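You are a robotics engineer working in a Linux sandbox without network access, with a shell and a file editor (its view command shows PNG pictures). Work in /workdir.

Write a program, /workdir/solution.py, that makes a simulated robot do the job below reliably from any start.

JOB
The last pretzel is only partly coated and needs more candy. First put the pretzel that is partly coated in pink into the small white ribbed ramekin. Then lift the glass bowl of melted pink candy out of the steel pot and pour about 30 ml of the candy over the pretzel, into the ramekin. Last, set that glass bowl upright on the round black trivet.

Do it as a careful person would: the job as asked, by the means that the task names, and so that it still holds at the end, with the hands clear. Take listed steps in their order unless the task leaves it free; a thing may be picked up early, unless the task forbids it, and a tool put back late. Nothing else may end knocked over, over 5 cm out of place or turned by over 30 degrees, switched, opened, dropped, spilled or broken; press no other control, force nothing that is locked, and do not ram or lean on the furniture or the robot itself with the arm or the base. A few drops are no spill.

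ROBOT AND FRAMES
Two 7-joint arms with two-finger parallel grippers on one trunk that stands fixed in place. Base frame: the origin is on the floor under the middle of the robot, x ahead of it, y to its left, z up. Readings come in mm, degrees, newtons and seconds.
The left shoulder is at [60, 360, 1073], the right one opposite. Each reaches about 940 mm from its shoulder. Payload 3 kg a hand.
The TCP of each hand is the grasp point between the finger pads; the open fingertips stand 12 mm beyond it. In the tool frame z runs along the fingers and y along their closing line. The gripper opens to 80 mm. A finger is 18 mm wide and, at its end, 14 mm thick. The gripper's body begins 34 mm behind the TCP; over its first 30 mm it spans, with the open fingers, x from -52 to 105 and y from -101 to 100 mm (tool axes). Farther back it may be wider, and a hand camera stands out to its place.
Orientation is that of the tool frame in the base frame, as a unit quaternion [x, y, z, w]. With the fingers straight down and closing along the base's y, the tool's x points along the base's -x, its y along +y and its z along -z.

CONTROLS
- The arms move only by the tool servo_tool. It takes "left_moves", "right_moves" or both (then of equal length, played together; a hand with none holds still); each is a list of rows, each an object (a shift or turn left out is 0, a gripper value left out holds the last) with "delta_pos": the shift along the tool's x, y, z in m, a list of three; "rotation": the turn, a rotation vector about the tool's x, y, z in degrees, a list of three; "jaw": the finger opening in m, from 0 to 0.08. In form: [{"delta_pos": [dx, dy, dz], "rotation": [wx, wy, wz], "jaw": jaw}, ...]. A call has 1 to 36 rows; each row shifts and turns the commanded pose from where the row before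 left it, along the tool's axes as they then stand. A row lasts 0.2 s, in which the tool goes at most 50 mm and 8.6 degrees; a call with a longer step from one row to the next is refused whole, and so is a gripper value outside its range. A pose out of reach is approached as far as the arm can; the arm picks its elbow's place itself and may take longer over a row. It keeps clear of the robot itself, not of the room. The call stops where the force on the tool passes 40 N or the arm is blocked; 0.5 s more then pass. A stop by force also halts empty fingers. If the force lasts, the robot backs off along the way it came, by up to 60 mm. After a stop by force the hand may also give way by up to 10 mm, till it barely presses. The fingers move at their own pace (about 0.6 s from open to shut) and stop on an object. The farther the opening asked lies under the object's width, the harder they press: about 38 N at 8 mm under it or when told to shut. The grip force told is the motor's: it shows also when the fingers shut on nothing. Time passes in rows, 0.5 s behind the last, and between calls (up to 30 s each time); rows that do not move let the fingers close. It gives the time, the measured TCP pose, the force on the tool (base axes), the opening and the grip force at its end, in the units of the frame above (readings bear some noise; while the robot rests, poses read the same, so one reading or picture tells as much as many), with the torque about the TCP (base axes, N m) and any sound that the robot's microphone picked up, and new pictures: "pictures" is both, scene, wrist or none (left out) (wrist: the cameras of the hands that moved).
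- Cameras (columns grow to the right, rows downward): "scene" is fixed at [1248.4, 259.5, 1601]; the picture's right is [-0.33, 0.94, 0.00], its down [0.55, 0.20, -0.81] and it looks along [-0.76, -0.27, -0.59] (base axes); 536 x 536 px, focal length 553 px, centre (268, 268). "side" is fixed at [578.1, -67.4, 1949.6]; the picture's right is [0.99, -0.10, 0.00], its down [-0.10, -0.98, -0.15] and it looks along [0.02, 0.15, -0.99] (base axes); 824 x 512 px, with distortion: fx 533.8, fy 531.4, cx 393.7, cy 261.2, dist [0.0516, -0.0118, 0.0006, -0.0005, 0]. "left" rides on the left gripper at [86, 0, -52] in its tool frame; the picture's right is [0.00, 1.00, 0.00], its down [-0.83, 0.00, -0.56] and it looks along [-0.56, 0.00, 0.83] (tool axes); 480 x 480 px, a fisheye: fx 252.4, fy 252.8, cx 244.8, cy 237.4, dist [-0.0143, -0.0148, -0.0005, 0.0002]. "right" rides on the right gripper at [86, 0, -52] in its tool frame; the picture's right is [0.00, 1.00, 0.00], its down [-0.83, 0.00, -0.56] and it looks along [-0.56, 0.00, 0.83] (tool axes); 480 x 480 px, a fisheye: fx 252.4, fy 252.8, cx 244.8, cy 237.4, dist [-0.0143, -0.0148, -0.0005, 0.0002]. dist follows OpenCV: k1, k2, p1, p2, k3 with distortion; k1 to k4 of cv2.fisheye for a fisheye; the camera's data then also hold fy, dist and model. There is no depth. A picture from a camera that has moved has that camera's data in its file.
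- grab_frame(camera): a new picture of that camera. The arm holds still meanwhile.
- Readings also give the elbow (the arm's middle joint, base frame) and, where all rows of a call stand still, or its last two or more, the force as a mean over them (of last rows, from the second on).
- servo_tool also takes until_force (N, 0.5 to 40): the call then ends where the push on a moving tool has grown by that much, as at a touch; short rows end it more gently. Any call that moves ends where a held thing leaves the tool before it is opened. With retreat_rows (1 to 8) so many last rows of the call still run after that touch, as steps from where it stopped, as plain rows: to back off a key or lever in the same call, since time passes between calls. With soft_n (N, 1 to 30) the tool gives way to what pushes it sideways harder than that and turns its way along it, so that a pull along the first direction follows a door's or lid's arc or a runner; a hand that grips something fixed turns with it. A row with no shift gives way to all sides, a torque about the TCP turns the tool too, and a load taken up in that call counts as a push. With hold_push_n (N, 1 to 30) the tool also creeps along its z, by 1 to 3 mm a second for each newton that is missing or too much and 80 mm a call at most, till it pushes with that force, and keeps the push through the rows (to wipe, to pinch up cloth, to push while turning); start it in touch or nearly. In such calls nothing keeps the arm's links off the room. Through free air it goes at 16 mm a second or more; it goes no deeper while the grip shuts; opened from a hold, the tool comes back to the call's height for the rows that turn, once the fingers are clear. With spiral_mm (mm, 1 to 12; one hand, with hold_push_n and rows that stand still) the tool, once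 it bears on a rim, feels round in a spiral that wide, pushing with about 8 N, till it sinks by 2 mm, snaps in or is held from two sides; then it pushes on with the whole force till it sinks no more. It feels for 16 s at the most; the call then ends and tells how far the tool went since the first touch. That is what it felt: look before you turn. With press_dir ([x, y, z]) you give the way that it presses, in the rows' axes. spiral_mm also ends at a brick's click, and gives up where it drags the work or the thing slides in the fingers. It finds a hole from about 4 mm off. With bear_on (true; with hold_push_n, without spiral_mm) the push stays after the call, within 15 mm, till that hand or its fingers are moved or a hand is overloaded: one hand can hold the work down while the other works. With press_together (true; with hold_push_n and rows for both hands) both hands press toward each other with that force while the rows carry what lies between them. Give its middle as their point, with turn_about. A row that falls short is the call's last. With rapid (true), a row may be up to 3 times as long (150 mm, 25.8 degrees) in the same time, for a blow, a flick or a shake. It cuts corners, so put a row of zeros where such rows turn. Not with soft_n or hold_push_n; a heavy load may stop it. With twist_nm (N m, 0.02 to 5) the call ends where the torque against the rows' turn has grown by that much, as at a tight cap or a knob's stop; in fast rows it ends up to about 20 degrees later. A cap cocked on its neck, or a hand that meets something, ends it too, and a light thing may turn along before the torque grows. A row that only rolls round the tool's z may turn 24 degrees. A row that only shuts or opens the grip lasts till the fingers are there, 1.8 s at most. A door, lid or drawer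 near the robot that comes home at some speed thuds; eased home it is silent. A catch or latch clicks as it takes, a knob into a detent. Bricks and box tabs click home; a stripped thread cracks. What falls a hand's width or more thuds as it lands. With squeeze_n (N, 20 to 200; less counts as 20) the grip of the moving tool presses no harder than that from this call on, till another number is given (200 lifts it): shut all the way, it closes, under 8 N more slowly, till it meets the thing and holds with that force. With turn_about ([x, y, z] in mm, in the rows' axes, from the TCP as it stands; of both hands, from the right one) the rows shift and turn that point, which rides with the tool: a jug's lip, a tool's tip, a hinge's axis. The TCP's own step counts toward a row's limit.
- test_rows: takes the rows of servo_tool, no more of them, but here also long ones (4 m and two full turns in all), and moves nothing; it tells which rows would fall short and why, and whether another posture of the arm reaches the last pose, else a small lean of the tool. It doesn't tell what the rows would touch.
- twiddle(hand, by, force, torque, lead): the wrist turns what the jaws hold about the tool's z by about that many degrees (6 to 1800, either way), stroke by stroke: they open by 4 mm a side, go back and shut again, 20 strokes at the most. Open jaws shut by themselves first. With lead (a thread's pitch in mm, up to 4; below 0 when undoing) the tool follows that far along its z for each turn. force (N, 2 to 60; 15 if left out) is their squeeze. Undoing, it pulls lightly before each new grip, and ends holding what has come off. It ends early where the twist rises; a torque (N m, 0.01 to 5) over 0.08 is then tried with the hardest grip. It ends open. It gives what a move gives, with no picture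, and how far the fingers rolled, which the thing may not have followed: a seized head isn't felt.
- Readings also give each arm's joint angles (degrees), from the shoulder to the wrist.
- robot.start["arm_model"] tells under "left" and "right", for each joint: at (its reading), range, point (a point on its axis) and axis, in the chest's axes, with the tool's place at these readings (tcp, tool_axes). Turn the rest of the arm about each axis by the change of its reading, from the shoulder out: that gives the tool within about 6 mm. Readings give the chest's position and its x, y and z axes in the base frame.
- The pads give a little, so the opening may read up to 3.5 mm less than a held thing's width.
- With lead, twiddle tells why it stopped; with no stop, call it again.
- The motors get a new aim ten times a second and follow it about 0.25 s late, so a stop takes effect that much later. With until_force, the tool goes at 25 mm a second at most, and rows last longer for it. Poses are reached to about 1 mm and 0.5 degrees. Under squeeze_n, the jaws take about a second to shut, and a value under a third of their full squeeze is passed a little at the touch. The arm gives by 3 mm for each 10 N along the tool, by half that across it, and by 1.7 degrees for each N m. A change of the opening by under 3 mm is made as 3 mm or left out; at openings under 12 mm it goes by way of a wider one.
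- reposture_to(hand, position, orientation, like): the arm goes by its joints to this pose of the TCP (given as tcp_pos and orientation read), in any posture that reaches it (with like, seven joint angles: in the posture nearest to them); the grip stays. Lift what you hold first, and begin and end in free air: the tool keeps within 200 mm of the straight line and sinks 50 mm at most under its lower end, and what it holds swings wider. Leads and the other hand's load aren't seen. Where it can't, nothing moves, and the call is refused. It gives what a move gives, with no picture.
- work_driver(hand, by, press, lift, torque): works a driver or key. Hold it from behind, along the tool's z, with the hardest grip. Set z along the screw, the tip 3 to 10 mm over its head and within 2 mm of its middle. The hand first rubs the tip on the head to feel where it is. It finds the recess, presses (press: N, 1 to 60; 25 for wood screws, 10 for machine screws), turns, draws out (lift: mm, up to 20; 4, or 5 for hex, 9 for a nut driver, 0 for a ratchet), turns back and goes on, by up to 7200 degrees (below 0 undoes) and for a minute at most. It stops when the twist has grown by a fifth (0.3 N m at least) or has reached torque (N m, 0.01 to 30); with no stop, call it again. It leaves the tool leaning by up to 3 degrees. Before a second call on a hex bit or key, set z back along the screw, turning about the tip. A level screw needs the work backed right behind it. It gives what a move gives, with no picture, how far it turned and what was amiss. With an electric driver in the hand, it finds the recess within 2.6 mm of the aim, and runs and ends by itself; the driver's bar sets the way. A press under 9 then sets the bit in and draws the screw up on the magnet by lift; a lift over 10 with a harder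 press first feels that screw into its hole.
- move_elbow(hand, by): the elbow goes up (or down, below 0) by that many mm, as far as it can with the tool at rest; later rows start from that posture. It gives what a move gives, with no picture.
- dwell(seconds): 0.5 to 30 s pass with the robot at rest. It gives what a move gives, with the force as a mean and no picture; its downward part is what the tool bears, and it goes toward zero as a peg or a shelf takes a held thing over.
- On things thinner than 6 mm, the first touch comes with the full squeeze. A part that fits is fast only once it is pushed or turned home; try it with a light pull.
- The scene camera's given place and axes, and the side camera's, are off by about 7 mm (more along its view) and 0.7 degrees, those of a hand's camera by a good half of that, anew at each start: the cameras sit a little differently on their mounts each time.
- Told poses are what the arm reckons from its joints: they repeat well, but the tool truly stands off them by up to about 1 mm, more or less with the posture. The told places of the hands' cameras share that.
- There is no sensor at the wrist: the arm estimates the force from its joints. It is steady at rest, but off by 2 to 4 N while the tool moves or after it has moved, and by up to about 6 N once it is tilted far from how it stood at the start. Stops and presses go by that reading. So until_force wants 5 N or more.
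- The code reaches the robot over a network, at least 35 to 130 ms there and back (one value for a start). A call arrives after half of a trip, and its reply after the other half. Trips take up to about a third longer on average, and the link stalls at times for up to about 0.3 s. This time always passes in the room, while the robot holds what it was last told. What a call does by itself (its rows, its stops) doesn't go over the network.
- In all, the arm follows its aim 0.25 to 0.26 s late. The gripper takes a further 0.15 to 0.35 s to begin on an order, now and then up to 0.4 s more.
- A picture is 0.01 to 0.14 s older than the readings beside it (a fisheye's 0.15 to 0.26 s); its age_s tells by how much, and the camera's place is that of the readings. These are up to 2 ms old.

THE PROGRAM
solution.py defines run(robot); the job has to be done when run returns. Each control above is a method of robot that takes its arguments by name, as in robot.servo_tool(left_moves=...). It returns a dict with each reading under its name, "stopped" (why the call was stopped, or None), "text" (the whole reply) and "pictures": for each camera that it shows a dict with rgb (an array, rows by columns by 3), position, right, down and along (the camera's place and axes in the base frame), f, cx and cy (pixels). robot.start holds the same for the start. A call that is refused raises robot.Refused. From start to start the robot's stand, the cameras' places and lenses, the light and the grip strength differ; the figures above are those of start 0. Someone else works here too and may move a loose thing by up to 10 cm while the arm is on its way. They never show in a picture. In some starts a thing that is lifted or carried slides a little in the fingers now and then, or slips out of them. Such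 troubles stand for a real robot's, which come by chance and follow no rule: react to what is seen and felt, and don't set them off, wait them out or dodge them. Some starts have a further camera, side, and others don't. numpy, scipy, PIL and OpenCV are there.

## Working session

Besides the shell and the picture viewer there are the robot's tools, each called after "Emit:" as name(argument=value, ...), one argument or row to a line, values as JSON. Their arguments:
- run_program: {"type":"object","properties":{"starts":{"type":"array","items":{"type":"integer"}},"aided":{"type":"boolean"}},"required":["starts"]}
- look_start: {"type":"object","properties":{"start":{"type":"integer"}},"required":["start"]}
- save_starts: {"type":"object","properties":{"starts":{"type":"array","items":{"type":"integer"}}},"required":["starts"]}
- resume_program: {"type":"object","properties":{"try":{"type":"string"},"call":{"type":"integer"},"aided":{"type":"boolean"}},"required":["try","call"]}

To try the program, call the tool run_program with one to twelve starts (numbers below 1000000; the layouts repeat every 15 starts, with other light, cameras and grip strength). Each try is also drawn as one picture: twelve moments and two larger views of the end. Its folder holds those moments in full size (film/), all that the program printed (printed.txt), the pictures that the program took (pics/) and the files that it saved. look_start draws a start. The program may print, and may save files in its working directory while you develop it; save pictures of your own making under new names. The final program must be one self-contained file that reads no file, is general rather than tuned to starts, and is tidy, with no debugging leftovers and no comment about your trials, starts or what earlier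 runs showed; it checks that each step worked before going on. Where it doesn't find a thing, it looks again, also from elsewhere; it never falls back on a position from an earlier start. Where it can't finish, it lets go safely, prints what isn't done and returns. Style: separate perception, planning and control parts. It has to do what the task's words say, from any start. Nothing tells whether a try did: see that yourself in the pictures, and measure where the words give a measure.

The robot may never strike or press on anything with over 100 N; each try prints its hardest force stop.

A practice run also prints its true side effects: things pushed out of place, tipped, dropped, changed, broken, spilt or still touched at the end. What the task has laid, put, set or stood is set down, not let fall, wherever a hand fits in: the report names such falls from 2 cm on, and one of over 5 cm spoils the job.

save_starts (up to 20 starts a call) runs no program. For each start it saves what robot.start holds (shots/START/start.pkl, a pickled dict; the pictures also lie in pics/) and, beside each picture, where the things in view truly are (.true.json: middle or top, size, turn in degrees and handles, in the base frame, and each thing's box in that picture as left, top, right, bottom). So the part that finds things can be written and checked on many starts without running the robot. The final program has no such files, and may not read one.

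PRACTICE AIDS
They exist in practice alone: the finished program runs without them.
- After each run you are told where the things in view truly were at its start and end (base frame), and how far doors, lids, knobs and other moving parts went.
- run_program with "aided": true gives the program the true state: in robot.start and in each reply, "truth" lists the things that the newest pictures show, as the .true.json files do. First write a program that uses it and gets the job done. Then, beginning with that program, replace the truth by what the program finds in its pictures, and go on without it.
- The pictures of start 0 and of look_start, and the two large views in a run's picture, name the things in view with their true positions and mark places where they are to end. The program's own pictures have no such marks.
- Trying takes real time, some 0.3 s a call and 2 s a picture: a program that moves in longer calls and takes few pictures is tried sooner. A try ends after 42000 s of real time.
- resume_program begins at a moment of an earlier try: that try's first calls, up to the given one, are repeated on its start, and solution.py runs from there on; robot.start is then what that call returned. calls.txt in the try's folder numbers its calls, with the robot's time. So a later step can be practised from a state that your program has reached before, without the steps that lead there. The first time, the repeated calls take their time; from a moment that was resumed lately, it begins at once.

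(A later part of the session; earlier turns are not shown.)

```bash
cd /workdir; cat > summ.py <<'E'
import pickle, json, glob, sys, numpy as np
for i in range(20):
    s=pickle.load(open(f'shots/{i}/start.pkl','rb'))
    th={}
    for f in glob.glob(f'shots/{i}/pics/*.true.json'):
        for t in json.load(open(f))['things']: th[t['name']]=t
    print('---',i, list(s['pictures']), s['left_tcp_pos'], s['right_tcp_pos'], s['left_orientation'], s['right_orientation'], s['chest position'])
    print('   scene', s['pictures']['scene']['position'], s['pictures']['scene']['f'], s['pictures']['scene']['rgb'].shape, 'side', s['pictures'].get('side',{}).get('position'))
    for n,t in th.items():
        print('   ',n,t['centre'],t.get('size'),t.get('yaw'),t.get('tilt'),t.get('foot_top_z'))
E
python3 summ.py
```

```text
--- 0 ['scene', 'right', 'left', 'side'] [471.8, 111.9, 1277.8] [523.8, -255.8, 1207.8] [0.0, 1.0, 0.0, 0.0] [0.0, 1.0, 0.001, 0.001] [0.0, -0.1, 1073.0]
   scene [1248.4  259.5 1601. ] 553.0 (536, 536, 3) side [ 578.1  -67.4 1949.6]
    pink dipped pretzel [660.0, -209.0, 937.0] [48.0, 40.0, 12.0] -90.0 0 [931.0, 943.0]
    ramekin [750.0, -60.0, 938.0] [90.0, 88.0, 46.0] -90.0 0 [915.0, 961.0]
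    glass dipping bowl [690.0, 277.0, 1038.0] [152.0, 150.0, 74.0] -90.0 0 [1001.0, 1076.0]
    trivet [660.0, -210.0, 924.0] [180.0, 180.0, 18.0] -90.0 0 [915.0, 933.0]
    steamer insert [699.0, 280.0, 1025.0] [217.0, 217.0, 54.0] -79.0 0 [997.0, 1052.0]
    small glass bowl [668.0, 105.0, 934.0] [89.0, 87.0, 37.0] -90.0 0 [915.0, 953.0]
    steel pot [698.0, 280.0, 988.0] [289.0, 213.0, 140.0] -80.0 0 [918.0, 1059.0]
    ribbed spoon [681.0, 20.0, 923.0] [168.0, 36.0, 16.0] -6.0 0 [915.0, 932.0]
    parchment box lid [883.0, -237.0, 956.0] None None None None
    kitchen scale [685.0, -565.0, 924.0] [170.0, 220.0, 18.0] -90.0 0 [915.0, 933.0]
--- 1 ['scene', 'right', 'left', 'side'] [541.0, 130.7, 1217.4] [543.5, -296.2, 1231.7] [0.0, 1.0, 0.0, 0.0] [0.001, 1.0, 0.0, 0.0] [0.0, 0.1, 1072.9]
   scene [1108.8  333.  1611.3] 558.4 (536, 536, 3) side [ 594.8    8.1 1949.9]
    pink dipped pretzel [560.0, -209.0, 937.0] [48.0, 40.0, 12.0] -90.0 0 [931.0, 943.0]
    ramekin [650.0, -60.0, 938.0] [90.0, 88.0, 46.0] -90.0 0 [915.0, 961.0]
    glass dipping bowl [590.0, 277.0, 1038.0] [152.0, 150.0, 74.0] -90.0 0 [1001.0, 1076.0]
    trivet [560.0, -210.0, 924.0] [180.0, 180.0, 18.0] -90.0 0 [915.0, 933.0]
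    steamer insert [599.0, 280.0, 1025.0] [217.0, 217.0, 54.0] -79.0 0 [997.0, 1052.0]
    small glass bowl [568.0, 105.0, 934.0] [89.0, 87.0, 37.0] -90.0 0 [915.0, 953.0]
    steel pot [598.0, 280.0, 988.0] [289.0, 213.0, 140.0] -80.0 0 [918.0, 1059.0]
    ribbed spoon [581.0, 20.0, 923.0] [168.0, 36.0, 16.0] -6.0 0 [915.0, 932.0]
    parchment sheet [641.0, 26.0, 917.0] None None None None
    parchment box lid [783.0, -237.0, 956.0] None None None None
    parchment paper box [783.0, -237.0, 935.0] [315.0, 41.0, 40.0] -143.0 0 [915.0, 955.0]
    dial [820.0, -430.0, 963.0] None None None None
    kitchen scale [585.0, -565.0, 924.0] [170.0, 220.0, 18.0] -90.0 0 [915.0, 933.0]
    kitchen towel [639.0, 395.0, 917.0] None None None None
    kitchen timer [820.0, -430.0, 932.0] [62.0, 62.0, 34.0] -105.0 0 [915.0, 949.0]
    kitchen scale tare button [499.0, -620.0, 934.0] None None None None
--- 2 ['scene', 'right', 'left', 'side'] [542.2, 198.2, 1250.3] [491.2, -207.4, 1229.1] [0.0, 1.0, 0.0, -0.001] [0.0, 1.0, -0.002, 0.0] [-0.1, -0.0, 1072.9]
   scene [1117.9  -65.8 1730.4] 592.8 (536, 536, 3) side [ 674.1  410.3 2235.3]
    pink dipped pretzel [610.0, -209.0, 937.0] [48.0, 40.0, 12.0] -90.0 0 [931.0, 943.0]
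    ramekin [700.0, -60.0, 938.0] [90.0, 88.0, 46.0] -90.0 0 [915.0, 961.0]
    glass dipping bowl [640.0, 277.0, 1038.0] [152.0, 150.0, 74.0] -90.0 0 [1001.0, 1076.0]
    trivet [610.0, -210.0, 924.0] [180.0, 180.0, 18.0] -90.0 0 [915.0, 933.0]
    steamer insert [649.0, 280.0, 1025.0] [217.0, 217.0, 54.0] -79.0 0 [997.0, 1052.0]
    steel pot [648.0, 280.0, 988.0] [289.0, 213.0, 140.0] -80.0 0 [918.0, 1059.0]
    small glass bowl [618.0, 105.0, 934.0] [89.0, 87.0, 37.0] -90.0 0 [915.0, 953.0]
    ribbed spoon [631.0, 20.0, 923.0] [168.0, 36.0, 16.0] -6.0 0 [915.0, 932.0]
    parchment sheet [691.0, 26.0, 917.0] None None None None
    kitchen towel [689.0, 395.0, 917.0] None None None None
    parchment box lid [833.0, -237.0, 956.0] None None None None
--- 3 ['scene', 'right', 'left', 'side'] [545.3, 217.2, 1285.3] [533.4, -304.1, 1273.9] [0.0, 1.0, 0.0, 0.0] [-0.001, 1.0, 0.001, -0.001] [0.1, 0.1, 1073.0]
   scene [1292.7   72.  1590.3] 549.4 (536, 536, 3) side [ 642.6 -294.7 1889.4]
    pink dipped pretzel [660.0, -209.0, 937.0] [48.0, 40.0, 12.0] -90.0 0 [931.0, 943.0]
    ramekin [750.0, -60.0, 938.0] [90.0, 88.0, 46.0] -90.0 0 [915.0, 961.0]
    glass dipping bowl [690.0, 277.0, 1038.0] [152.0, 150.0, 74.0] -90.0 0 [1001.0, 1076.0]
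    trivet [660.0, -210.0, 924.0] [180.0, 180.0, 18.0] -90.0 0 [915.0, 933.0]
    steamer insert [699.0, 280.0, 1025.0] [217.0, 217.0, 54.0] -79.0 0 [997.0, 1052.0]
    steel pot [698.0, 280.0, 988.0] [289.0, 213.0, 140.0] -80.0 0 [918.0, 1059.0]
    small glass bowl [668.0, 105.0, 934.0] [89.0, 87.0, 37.0] -90.0 0 [915.0, 953.0]
    ribbed spoon [681.0, 20.0, 923.0] [168.0, 36.0, 16.0] -6.0 0 [915.0, 932.0]
--- 4 ['scene', 'right', 'left', 'side'] [526.2, 139.4, 1233.8] [558.2, -243.5, 1262.6] [0.0, 1.0, 0.0, 0.0] [0.0, 1.0, 0.0, -0.001] [0.0, 0.1, 1073.2]
   scene [1123.9   44.8 1681.4] 561.9 (536, 536, 3) side [ 459.3  121.1 2300.7]
    pink dipped pretzel [560.0, -209.0, 937.0] [48.0, 40.0, 12.0] -90.0 0 [931.0, 943.0]
    ramekin [650.0, -60.0, 938.0] [90.0, 88.0, 46.0] -90.0 0 [915.0, 961.0]
    glass dipping bowl [590.0, 277.0, 1038.0] [152.0, 150.0, 74.0] -90.0 0 [1001.0, 1076.0]
    trivet [560.0, -210.0, 924.0] [180.0, 180.0, 18.0] -90.0 0 [915.0, 933.0]
    steamer insert [599.0, 280.0, 1025.0] [217.0, 217.0, 54.0] -79.0 0 [997.0, 1052.0]
    steel pot [598.0, 280.0, 988.0] [289.0, 213.0, 140.0] -80.0 0 [918.0, 1059.0]
    small glass bowl [568.0, 105.0, 934.0] [89.0, 87.0, 37.0] -90.0 0 [915.0, 953.0]
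    ribbed spoon [581.0, 20.0, 923.0] [168.0, 36.0, 16.0] -6.0 0 [915.0, 932.0]
    parchment sheet [641.0, 26.0, 917.0] None None None None
    parchment box lid [783.0, -237.0, 956.0] None None None None
    parchment paper box [783.0, -237.0, 935.0] [315.0, 41.0, 40.0] -143.0 0 [915.0, 955.0]
    kitchen towel [639.0, 395.0, 917.0] None None None None
    dial [820.0, -430.0, 963.0] None None None None
--- 5 ['scene', 'right', 'left', 'side'] [605.4, 238.1, 1276.1] [541.8, -231.3, 1283.1] [0.0, 1.0, 0.0, 0.0] [0.0, 1.0, 0.001, 0.0] [-0.1, -0.1, 1073.2]
   scene [1163.2  505.2 2018.4] 736.3 (536, 536, 3) side [ 652.5  317.3 2265. ]
    pink dipped pretzel [610.0, -209.0, 937.0] [48.0, 40.0, 12.0] -90.0 0 [931.0, 943.0]
    ramekin [700.0, -60.0, 938.0] [90.0, 88.0, 46.0] -90.0 0 [915.0, 961.0]
    glass dipping bowl [640.0, 277.0, 1038.0] [152.0, 150.0, 74.0] -90.0 0 [1001.0, 1076.0]
    trivet [610.0, -210.0, 924.0] [180.0, 180.0, 18.0] -90.0 0 [915.0, 933.0]
    steamer insert [649.0, 280.0, 1025.0] [217.0, 217.0, 54.0] -79.0 0 [997.0, 1052.0]
    steel pot [648.0, 280.0, 988.0] [289.0, 213.0, 140.0] -80.0 0 [918.0, 1059.0]
    small glass bowl [618.0, 105.0, 934.0] [89.0, 87.0, 37.0] -90.0 0 [915.0, 953.0]
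    kitchen towel [689.0, 395.0, 917.0] None None None None
    ribbed spoon [631.0, 20.0, 923.0] [168.0, 36.0, 16.0] -6.0 0 [915.0, 932.0]
    parchment sheet [691.0, 26.0, 917.0] None None None None
    parchment box lid [833.0, -237.0, 956.0] None None None None
--- 6 ['scene', 'right', 'left', 'side'] [577.8, 193.4, 1205.8] [582.1, -310.1, 1284.3] [0.001, 1.0, 0.0, -0.001] [0.0, 1.0, 0.0, 0.0] [0.2, 0.1, 1073.0]
   scene [ 836.9  479.7 1775.1] 593.6 (536, 536, 3) side [ 707.4 -199.9 1914.7]
    pink dipped pretzel [660.0, -209.0, 937.0] [48.0, 40.0, 12.0] -90.0 0 [931.0, 943.0]
    ramekin [750.0, -60.0, 938.0] [90.0, 88.0, 46.0] -90.0 0 [915.0, 961.0]
    glass dipping bowl [690.0, 277.0, 1038.0] [152.0, 150.0, 74.0] -90.0 0 [1001.0, 1076.0]
    trivet [660.0, -210.0, 924.0] [180.0, 180.0, 18.0] -90.0 0 [915.0, 933.0]
    steamer insert [699.0, 280.0, 1025.0] [217.0, 217.0, 54.0] -80.0 0 [997.0, 1052.0]
    steel pot [699.0, 279.0, 988.0] [289.0, 213.0, 140.0] -80.0 0 [918.0, 1059.0]
    small glass bowl [668.0, 105.0, 934.0] [89.0, 87.0, 37.0] -90.0 0 [915.0, 953.0]
    ribbed spoon [681.0, 20.0, 923.0] [168.0, 36.0, 16.0] -6.0 0 [915.0, 932.0]
    parchment sheet [741.0, 26.0, 918.0] None None None None
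    kitchen towel [739.0, 395.0, 917.0] None None None None
--- 7 ['scene', 'right', 'left', 'side'] [526.0, 167.7, 1281.1] [478.2, -264.0, 1235.2] [0.0, 1.0, 0.0, -0.001] [0.0, 1.0, 0.0, 0.0] [0.1, 0.1, 1073.0]
   scene [1063.4  188.8 1720.1] 563.7 (536, 536, 3) side [ 489.2  220.5 1932.5]
    pink dipped pretzel [560.0, -209.0, 937.0] [48.0, 40.0, 12.0] -90.0 0 [931.0, 943.0]
    ramekin [650.0, -60.0, 938.0] [90.0, 88.0, 46.0] -90.0 0 [915.0, 961.0]
    glass dipping bowl [590.0, 277.0, 1038.0] [152.0, 150.0, 74.0] -90.0 0 [1001.0, 1076.0]
    trivet [560.0, -210.0, 924.0] [180.0, 180.0, 18.0] -90.0 0 [915.0, 933.0]
    steamer insert [599.0, 280.0, 1025.0] [217.0, 217.0, 54.0] -79.0 0 [997.0, 1052.0]
    steel pot [598.0, 280.0, 988.0] [289.0, 213.0, 140.0] -80.0 0 [918.0, 1059.0]
    small glass bowl [568.0, 105.0, 934.0] [89.0, 87.0, 37.0] -90.0 0 [915.0, 953.0]
    ribbed spoon [581.0, 20.0, 923.0] [168.0, 36.0, 16.0] -6.0 0 [915.0, 932.0]
    parchment sheet [641.0, 26.0, 917.0] None None None None
    parchment box lid [783.0, -237.0, 956.0] None None None None
    parchment paper box [783.0, -237.0, 935.0] [315.0, 41.0, 40.0] -143.0 0 [915.0, 955.0]
    kitchen scale [585.0, -565.0, 924.0] [170.0, 220.0, 18.0] -90.0 0 [915.0, 933.0]
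    kitchen towel [639.0, 395.0, 917.0] None None None None
--- 8 ['scene', 'right', 'left', 'side'] [606.0, 215.9, 1246.9] [563.7, -313.7, 1246.5] [0.0, 1.0, 0.0, 0.0] [0.0, 1.0, 0.0, 0.001] [0.1, 0.1, 1072.9]
   scene [1117.2  381.6 1614.1] 555.8 (536, 536, 3) side [ 821.5  251.8 2245.6]
    pink dipped pretzel [610.0, -209.0, 937.0] [48.0, 40.0, 12.0] -90.0 0 [931.0, 943.0]
    ramekin [700.0, -60.0, 938.0] [90.0, 88.0, 46.0] -90.0 0 [915.0, 961.0]
    glass dipping bowl [640.0, 277.0, 1038.0] [152.0, 150.0, 74.0] -90.0 0 [1001.0, 1076.0]
    trivet [610.0, -210.0, 924.0] [180.0, 180.0, 18.0] -90.0 0 [915.0, 933.0]
    steamer insert [649.0, 280.0, 1025.0] [217.0, 217.0, 54.0] -80.0 0 [997.0, 1052.0]
    steel pot [649.0, 279.0, 988.0] [289.0, 213.0, 140.0] -80.0 0 [918.0, 1059.0]
    small glass bowl [618.0, 105.0, 934.0] [89.0, 87.0, 37.0] -90.0 0 [915.0, 953.0]
    ribbed spoon [631.0, 20.0, 923.0] [168.0, 36.0, 16.0] -6.0 0 [915.0, 932.0]
    kitchen towel [689.0, 395.0, 917.0] None None None None
    parchment sheet [691.0, 26.0, 917.0] None None None None
    parchment box lid [833.0, -237.0, 956.0] None None None None
    kitchen scale [635.0, -565.0, 924.0] [170.0, 220.0, 18.0] -90.0 0 [915.0, 933.0]
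    parchment paper box [833.0, -237.0, 935.0] [315.0, 41.0, 40.0] -143.0 0 [915.0, 955.0]
    dial [870.0, -430.0, 963.0] None None None None
    kitchen scale tare button [549.0, -620.0, 934.0] None None None None
--- 9 ['scene', 'right', 'left', 'side'] [649.7, 192.6, 1203.9] [488.8, -306.3, 1270.9] [0.0, 1.0, 0.0, 0.0] [0.0, 1.0, 0.0, 0.001] [0.2, -0.1, 1073.0]
   scene [1309.8  208.6 1526.6] 536.5 (536, 536, 3) side [1000.9  179.3 2223.2]
    pink dipped pretzel [660.0, -209.0, 937.0] [48.0, 40.0, 12.0] -90.0 0 [931.0, 943.0]
    ramekin [750.0, -60.0, 938.0] [90.0, 88.0, 46.0] -90.0 0 [915.0, 961.0]
    glass dipping bowl [690.0, 277.0, 1038.0] [152.0, 150.0, 74.0] -90.0 0 [1001.0, 1076.0]
    trivet [660.0, -210.0, 924.0] [180.0, 180.0, 18.0] -90.0 0 [915.0, 933.0]
    steamer insert [699.0, 280.0, 1025.0] [217.0, 217.0, 54.0] -80.0 0 [997.0, 1052.0]
    steel pot [699.0, 279.0, 988.0] [289.0, 213.0, 140.0] -80.0 0 [918.0, 1059.0]
    small glass bowl [668.0, 105.0, 934.0] [89.0, 87.0, 37.0] -90.0 0 [915.0, 953.0]
    ribbed spoon [681.0, 20.0, 923.0] [168.0, 36.0, 16.0] -6.0 0 [915.0, 932.0]
    parchment sheet [741.0, 26.0, 918.0] None None None None
    kitchen towel [739.0, 395.0, 917.0] None None None None
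    plain pretzel [975.0, 357.0, 945.0] [46.0, 37.0, 9.0] -155.0 25 [930.0, 961.0]
--- 10 ['scene', 'right', 'left', 'side'] [565.4, 208.5, 1262.5] [572.8, -285.9, 1269.4] [0.0, 1.0, 0.0, 0.0] [-0.001, 1.0, 0.0, 0.001] [-0.1, 0.0, 1072.9]
   scene [ 196.2  646.  1595.1] 724.4 (536, 536, 3) side [ 596.9  -83.  1942.7]
    pink dipped pretzel [560.0, -209.0, 937.0] [48.0, 40.0, 12.0] -90.0 0 [931.0, 943.0]
    ramekin [650.0, -60.0, 938.0] [90.0, 88.0, 46.0] -90.0 0 [915.0, 961.0]
    glass dipping bowl [590.0, 277.0, 1038.0] [152.0, 150.0, 74.0] -90.0 0 [1001.0, 1076.0]
    trivet [560.0, -210.0, 924.0] [180.0, 180.0, 18.0] -90.0 0 [915.0, 933.0]
    steamer insert [599.0, 280.0, 1025.0] [217.0, 217.0, 54.0] -80.0 0 [997.0, 1052.0]
    steel pot [599.0, 279.0, 988.0] [289.0, 213.0, 140.0] -80.0 0 [918.0, 1059.0]
    small glass bowl [568.0, 105.0, 934.0] [89.0, 87.0, 37.0] -90.0 0 [915.0, 953.0]
    parchment box lid [783.0, -237.0, 956.0] None None None None
    ribbed spoon [581.0, 20.0, 923.0] [168.0, 36.0, 16.0] -6.0 0 [915.0, 932.0]
    parchment sheet [641.0, 26.0, 917.0] None None None None
    kitchen towel [639.0, 395.0, 917.0] None None None None
    parchment paper box [783.0, -237.0, 935.0] [315.0, 41.0, 40.0] -143.0 0 [915.0, 955.0]
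    dial [820.0, -430.0, 963.0] None None None None
    kitchen timer [820.0, -430.0, 932.0] [62.0, 62.0, 34.0] -105.0 0 [915.0, 949.0]
    kitchen scale [585.0, -565.0, 924.0] [170.0, 220.0, 18.0] -90.0 0 [915.0, 933.0]
--- 11 ['scene', 'right', 'left', 'side'] [537.8, 190.6, 1280.7] [615.5, -280.4, 1197.8] [0.0, 1.0, 0.0, 0.001] [0.0, 1.0, 0.0, 0.0] [-0.0, 0.0, 1072.8]
   scene [1072.8  553.8 1514.4] 580.9 (536, 536, 3) side [ 631.9  113.7 1946.9]
    pink dipped pretzel [610.0, -209.0, 937.0] [48.0, 40.0, 12.0] -90.0 0 [931.0, 943.0]
    ramekin [700.0, -60.0, 938.0] [90.0, 88.0, 46.0] -90.0 0 [915.0, 961.0]
    glass dipping bowl [640.0, 277.0, 1038.0] [152.0, 150.0, 74.0] -90.0 0 [1001.0, 1076.0]
    trivet [610.0, -210.0, 924.0] [180.0, 180.0, 18.0] -90.0 0 [915.0, 933.0]
    steamer insert [649.0, 280.0, 1025.0] [217.0, 217.0, 54.0] -80.0 0 [997.0, 1052.0]
    parchment box lid [833.0, -237.0, 956.0] None None None None
    steel pot [649.0, 279.0, 988.0] [289.0, 213.0, 140.0] -80.0 0 [918.0, 1059.0]
    parchment paper box [833.0, -237.0, 935.0] [315.0, 41.0, 40.0] -143.0 0 [915.0, 955.0]
    small glass bowl [618.0, 105.0, 934.0] [89.0, 87.0, 37.0] -90.0 0 [915.0, 953.0]
    dial [870.0, -430.0, 963.0] None None None None
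    kitchen scale [635.0, -565.0, 924.0] [170.0, 220.0, 18.0] -90.0 0 [915.0, 933.0]
    kitchen timer [870.0, -430.0, 932.0] [62.0, 62.0, 34.0] -105.0 0 [915.0, 949.0]
    ribbed spoon [631.0, 20.0, 923.0] [168.0, 36.0, 16.0] -6.0 0 [915.0, 932.0]
    parchment sheet [691.0, 26.0, 917.0] None None None None
    kitchen scale tare button [549.0, -620.0, 934.0] None None None None
    lid [850.0, -575.0, 974.0] [170.0, 98.0, 17.0] -87.0 0 [966.0, 983.0]
--- 12 ['scene', 'right', 'left', 'side'] [529.8, 235.2, 1207.2] [575.0, -267.0, 1249.9] [0.0, 1.0, 0.0, 0.0] [0.0, 1.0, 0.0, 0.0] [-0.0, -0.0, 1073.1]
   scene [1257.    51.  1574.1] 552.4 (536, 536, 3) side [ 621.5    2.8 1952. ]
    pink dipped pretzel [610.0, -209.0, 937.0] [48.0, 40.0, 12.0] -90.0 0 [931.0, 943.0]
    ramekin [700.0, -60.0, 938.0] [90.0, 88.0, 46.0] -90.0 0 [915.0, 961.0]
    glass dipping bowl [640.0, 277.0, 1038.0] [152.0, 150.0, 74.0] -90.0 0 [1001.0, 1076.0]
    trivet [610.0, -210.0, 924.0] [180.0, 180.0, 18.0] -90.0 0 [915.0, 933.0]
    steamer insert [649.0, 280.0, 1025.0] [217.0, 217.0, 54.0] -79.0 0 [997.0, 1052.0]
    steel pot [648.0, 280.0, 988.0] [289.0, 213.0, 140.0] -80.0 0 [918.0, 1059.0]
    small glass bowl [618.0, 105.0, 934.0] [89.0, 87.0, 37.0] -90.0 0 [915.0, 953.0]
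    kitchen towel [689.0, 395.0, 917.0] None None None None
    ribbed spoon [631.0, 20.0, 923.0] [168.0, 36.0, 16.0] -6.0 0 [915.0, 932.0]
    parchment sheet [691.0, 26.0, 917.0] None None None None
    parchment box lid [833.0, -237.0, 956.0] None None None None
    parchment paper box [833.0, -237.0, 935.0] [315.0, 41.0, 40.0] -143.0 0 [915.0, 955.0]
    dial [870.0, -430.0, 963.0] None None None None
    kitchen scale [635.0, -565.0, 924.0] [170.0, 220.0, 18.0] -90.0 0 [915.0, 933.0]
--- 13 ['scene', 'right', 'left', 'side'] [528.2, 130.4, 1268.1] [462.8, -241.7, 1225.1] [-0.001, 1.0, 0.001, 0.0] [0.0, 1.0, 0.0, 0.0] [-0.1, 0.1, 1073.2]
   scene [1147.2 -416.7 1512. ] 625.0 (536, 536, 3) side [ 809.8  137.7 1907.2]
    pink dipped pretzel [610.0, -209.0, 937.0] [48.0, 40.0, 12.0] -90.0 0 [931.0, 943.0]
    ramekin [700.0, -60.0, 938.0] [90.0, 88.0, 46.0] -90.0 0 [915.0, 961.0]
    glass dipping bowl [640.0, 277.0, 1038.0] [152.0, 150.0, 74.0] -90.0 0 [1001.0, 1076.0]
    trivet [610.0, -210.0, 924.0] [180.0, 180.0, 18.0] -90.0 0 [915.0, 933.0]
    steamer insert [649.0, 280.0, 1025.0] [217.0, 217.0, 54.0] -79.0 0 [997.0, 1052.0]
    small glass bowl [618.0, 105.0, 934.0] [89.0, 87.0, 37.0] -90.0 0 [915.0, 953.0]
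    steel pot [648.0, 280.0, 988.0] [289.0, 213.0, 140.0] -80.0 0 [918.0, 1059.0]
    ribbed spoon [631.0, 20.0, 923.0] [168.0, 36.0, 16.0] -6.0 0 [915.0, 932.0]
    parchment sheet [691.0, 26.0, 917.0] None None None None
--- 14 ['scene', 'right', 'left', 'side'] [456.7, 163.9, 1271.3] [530.6, -334.8, 1219.8] [0.0, 1.0, 0.001, 0.0] [0.0, 1.0, 0.0, 0.0] [-0.2, 0.1, 1073.2]
   scene [1558.   -32.3 1726.1] 728.7 (536, 536, 3) side [ 460.4  169.8 1920.4]
    pink dipped pretzel [610.0, -209.0, 937.0] [48.0, 40.0, 12.0] -90.0 0 [931.0, 943.0]
    ramekin [700.0, -60.0, 938.0] [90.0, 88.0, 46.0] -90.0 0 [915.0, 961.0]
    glass dipping bowl [640.0, 277.0, 1038.0] [152.0, 150.0, 74.0] -90.0 0 [1001.0, 1076.0]
    trivet [610.0, -210.0, 924.0] [180.0, 180.0, 18.0] -90.0 0 [915.0, 933.0]
    steamer insert [649.0, 280.0, 1025.0] [217.0, 217.0, 54.0] -79.0 0 [997.0, 1052.0]
    steel pot [648.0, 280.0, 988.0] [289.0, 213.0, 140.0] -80.0 0 [918.0, 1059.0]
    small glass bowl [618.0, 105.0, 934.0] [89.0, 87.0, 37.0] -90.0 0 [915.0, 953.0]
    kitchen scale [635.0, -565.0, 924.0] [170.0, 220.0, 18.0] -90.0 0 [915.0, 933.0]
    kitchen scale tare button [549.0, -620.0, 934.0] None None None None
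    parchment box lid [833.0, -237.0, 956.0] None None None None
    ribbed spoon [631.0, 20.0, 923.0] [168.0, 36.0, 16.0] -6.0 0 [915.0, 932.0]
    parchment paper box [833.0, -237.0, 935.0] [315.0, 41.0, 40.0] -143.0 0 [915.0, 955.0]
    dial [870.0, -430.0, 963.0] None None None None
    parchment sheet [691.0, 26.0, 917.0] None None None None
--- 15 ['scene', 'right', 'left', 'side'] [468.1, 128.5, 1297.1] [598.7, -253.2, 1291.5] [0.0, 1.0, 0.0, 0.0] [0.0, 1.0, 0.0, 0.0] [0.0, -0.1, 1073.0]
   scene [1129.9 -470.9 1541.8] 570.3 (536, 536, 3) side [ 575.4  115.1 1950.2]
    pink dipped pretzel [660.0, -209.0, 937.0] [48.0, 40.0, 12.0] -90.0 0 [931.0, 943.0]
    ramekin [750.0, -60.0, 938.0] [90.0, 88.0, 46.0] -90.0 0 [915.0, 961.0]
    glass dipping bowl [690.0, 277.0, 1038.0] [152.0, 150.0, 74.0] -90.0 0 [1001.0, 1076.0]
    trivet [660.0, -210.0, 924.0] [180.0, 180.0, 18.0] -90.0 0 [915.0, 933.0]
    steamer insert [699.0, 280.0, 1025.0] [217.0, 217.0, 54.0] -79.0 0 [997.0, 1052.0]
    small glass bowl [668.0, 105.0, 934.0] [89.0, 87.0, 37.0] -90.0 0 [915.0, 953.0]
    steel pot [698.0, 280.0, 988.0] [289.0, 213.0, 140.0] -80.0 0 [918.0, 1059.0]
    parchment box lid [883.0, -237.0, 956.0] None None None None
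--- 16 ['scene', 'right', 'left', 'side'] [469.6, 122.0, 1272.3] [582.8, -363.7, 1296.4] [-0.001, 1.0, 0.0, 0.0] [0.0, 1.0, 0.0, 0.0] [-0.0, -0.1, 1073.0]
   scene [1037.   330.3 1686.2] 486.6 (536, 536, 3) side [ 564.5   -9.2 1963. ]
    pink dipped pretzel [560.0, -209.0, 937.0] [48.0, 40.0, 12.0] -90.0 0 [931.0, 943.0]
    ramekin [650.0, -60.0, 938.0] [90.0, 88.0, 46.0] -90.0 0 [915.0, 961.0]
    glass dipping bowl [590.0, 277.0, 1038.0] [152.0, 150.0, 74.0] -90.0 0 [1001.0, 1076.0]
    trivet [560.0, -210.0, 924.0] [180.0, 180.0, 18.0] -90.0 0 [915.0, 933.0]
    steamer insert [599.0, 280.0, 1025.0] [217.0, 217.0, 54.0] -79.0 0 [997.0, 1052.0]
    small glass bowl [568.0, 105.0, 934.0] [89.0, 87.0, 37.0] -90.0 0 [915.0, 953.0]
    steel pot [598.0, 280.0, 988.0] [289.0, 213.0, 140.0] -80.0 0 [918.0, 1059.0]
    ribbed spoon [581.0, 20.0, 923.0] [168.0, 36.0, 16.0] -6.0 0 [915.0, 932.0]
    parchment sheet [641.0, 26.0, 917.0] None None None None
    dial [820.0, -430.0, 963.0] None None None None
    parchment box lid [783.0, -237.0, 956.0] None None None None
    kitchen scale [585.0, -565.0, 924.0] [170.0, 220.0, 18.0] -90.0 0 [915.0, 933.0]
    parchment paper box [783.0, -237.0, 935.0] [315.0, 41.0, 40.0] -143.0 0 [915.0, 955.0]
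    kitchen timer [820.0, -430.0, 932.0] [62.0, 62.0, 34.0] -105.0 0 [915.0, 949.0]
    lid [800.0, -575.0, 974.0] [170.0, 98.0, 17.0] -87.0 0 [966.0, 983.0]
--- 17 ['scene', 'right', 'left', 'side'] [494.6, 139.7, 1249.0] [480.2, -293.2, 1223.8] [0.0, 1.0, 0.0, 0.0] [0.0, 1.0, 0.0, 0.0] [-0.1, -0.0, 1072.8]
   scene [1212.2  127.6 1627. ] 551.8 (536, 536, 3) side [ 625.6  126.  1946.1]
    pink dipped pretzel [610.0, -209.0, 937.0] [48.0, 40.0, 12.0] -90.0 0 [931.0, 943.0]
    ramekin [700.0, -60.0, 938.0] [90.0, 88.0, 46.0] -90.0 0 [915.0, 961.0]
    glass dipping bowl [640.0, 277.0, 1038.0] [152.0, 150.0, 74.0] -90.0 0 [1001.0, 1076.0]
    trivet [610.0, -210.0, 924.0] [180.0, 180.0, 18.0] -90.0 0 [915.0, 933.0]
    steamer insert [649.0, 280.0, 1025.0] [217.0, 217.0, 54.0] -79.0 0 [997.0, 1052.0]
    small glass bowl [618.0, 105.0, 934.0] [89.0, 87.0, 37.0] -90.0 0 [915.0, 953.0]
    steel pot [648.0, 280.0, 988.0] [289.0, 213.0, 140.0] -80.0 0 [918.0, 1059.0]
    ribbed spoon [631.0, 20.0, 923.0] [168.0, 36.0, 16.0] -6.0 0 [915.0, 932.0]
    parchment sheet [691.0, 26.0, 917.0] None None None None
    kitchen scale [635.0, -565.0, 924.0] [170.0, 220.0, 18.0] -90.0 0 [915.0, 933.0]
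    kitchen scale tare button [549.0, -620.0, 934.0] None None None None
    parchment box lid [833.0, -237.0, 956.0] None None None None
--- 18 ['scene', 'right', 'left', 'side'] [631.0, 231.5, 1242.4] [605.6, -280.1, 1234.1] [0.0, 1.0, 0.0, 0.0] [0.0, 1.0, 0.0, 0.0] [0.1, -0.3, 1073.0]
   scene [ 999.3  551.8 1638.8] 602.1 (536, 536, 3) side [1046.9  213.2 2203.4]
    pink dipped pretzel [660.0, -209.0, 937.0] [48.0, 40.0, 12.0] -90.0 0 [931.0, 943.0]
    ramekin [750.0, -60.0, 938.0] [90.0, 88.0, 46.0] -90.0 0 [915.0, 961.0]
    glass dipping bowl [690.0, 277.0, 1038.0] [152.0, 150.0, 74.0] -90.0 0 [1001.0, 1076.0]
    trivet [660.0, -210.0, 924.0] [180.0, 180.0, 18.0] -90.0 0 [915.0, 933.0]
    steamer insert [699.0, 280.0, 1025.0] [217.0, 217.0, 54.0] -80.0 0 [997.0, 1052.0]
    steel pot [699.0, 279.0, 988.0] [289.0, 213.0, 140.0] -80.0 0 [918.0, 1059.0]
    small glass bowl [668.0, 105.0, 934.0] [89.0, 87.0, 37.0] -90.0 0 [915.0, 953.0]
    kitchen towel [739.0, 395.0, 917.0] None None None None
    ribbed spoon [681.0, 20.0, 923.0] [168.0, 36.0, 16.0] -6.0 0 [915.0, 932.0]
    parchment box lid [883.0, -237.0, 956.0] None None None None
    parchment sheet [741.0, 26.0, 917.0] None None None None
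    parchment paper box [883.0, -237.0, 935.0] [315.0, 41.0, 40.0] -143.0 0 [915.0, 955.0]
    kitchen scale [685.0, -565.0, 924.0] [170.0, 220.0, 18.0] -90.0 0 [915.0, 933.0]
    dial [920.0, -430.0, 963.0] None None None None
--- 19 ['scene', 'right', 'left', 'side'] [560.2, 163.3, 1216.0] [523.5, -328.6, 1252.1] [0.0, 1.0, 0.0, 0.0] [-0.001, 1.0, -0.001, 0.0] [-0.0, -0.1, 1073.0]
   scene [1110.4 -507.5 1981.5] 736.3 (536, 536, 3) side [ 625.3   58.9 1933.1]
    pink dipped pretzel [560.0, -209.0, 937.0] [48.0, 40.0, 12.0] -90.0 0 [931.0, 943.0]
    ramekin [650.0, -60.0, 938.0] [90.0, 88.0, 46.0] -90.0 0 [915.0, 961.0]
    glass dipping bowl [590.0, 277.0, 1038.0] [152.0, 150.0, 74.0] -90.0 0 [1001.0, 1076.0]
    trivet [560.0, -210.0, 924.0] [180.0, 180.0, 18.0] -90.0 0 [915.0, 933.0]
    steamer insert [599.0, 280.0, 1025.0] [217.0, 217.0, 54.0] -79.0 0 [997.0, 1052.0]
    steel pot [598.0, 280.0, 988.0] [289.0, 213.0, 140.0] -80.0 0 [918.0, 1059.0]
    small glass bowl [568.0, 105.0, 934.0] [89.0, 87.0, 37.0] -90.0 0 [915.0, 953.0]
    ribbed spoon [581.0, 20.0, 923.0] [168.0, 36.0, 16.0] -6.0 0 [915.0, 932.0]
    parchment sheet [641.0, 26.0, 917.0] None None None None
    kitchen towel [639.0, 395.0, 917.0] None None None None
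    parchment box lid [783.0, -237.0, 956.0] None None None None
    kitchen scale [585.0, -565.0, 924.0] [170.0, 220.0, 18.0] -90.0 0 [915.0, 933.0]
    parchment paper box [783.0, -237.0, 935.0] [315.0, 41.0, 40.0] -143.0 0 [915.0, 955.0]
    dial [820.0, -430.0, 963.0] None None None None
    kitchen scale tare button [499.0, -620.0, 934.0] None None None None
    kitchen timer [820.0, -430.0, 932.0] [62.0, 62.0, 34.0] -105.0 0 [915.0, 949.0]
```

```bash
cd /workdir; mkdir -p v; python3 -c "
import pickle, numpy as np
from PIL import Image
for cam,(w,h) in {'scene':(400,400),'side':(480,300),'left':(400,400),'right':(400,400)}.items():
    W=Image.new('RGB',(w*5,h*4)) if cam!='side' else Image.new('RGB',(w*4,h*5))
    n=5 if cam!='side' else 4
    for i in range(20):
        s=pickle.load(open(f'shots/{i}/start.pkl','rb'))
        if cam in s['pictures']:
            W.paste(Image.fromarray(s['pictures'][cam]['rgb']).resize((w,h)),((i%n)*w,(i//n)*h))
    W.save(f'v/all_{cam}.png')
"
```

```text
(no output)
```

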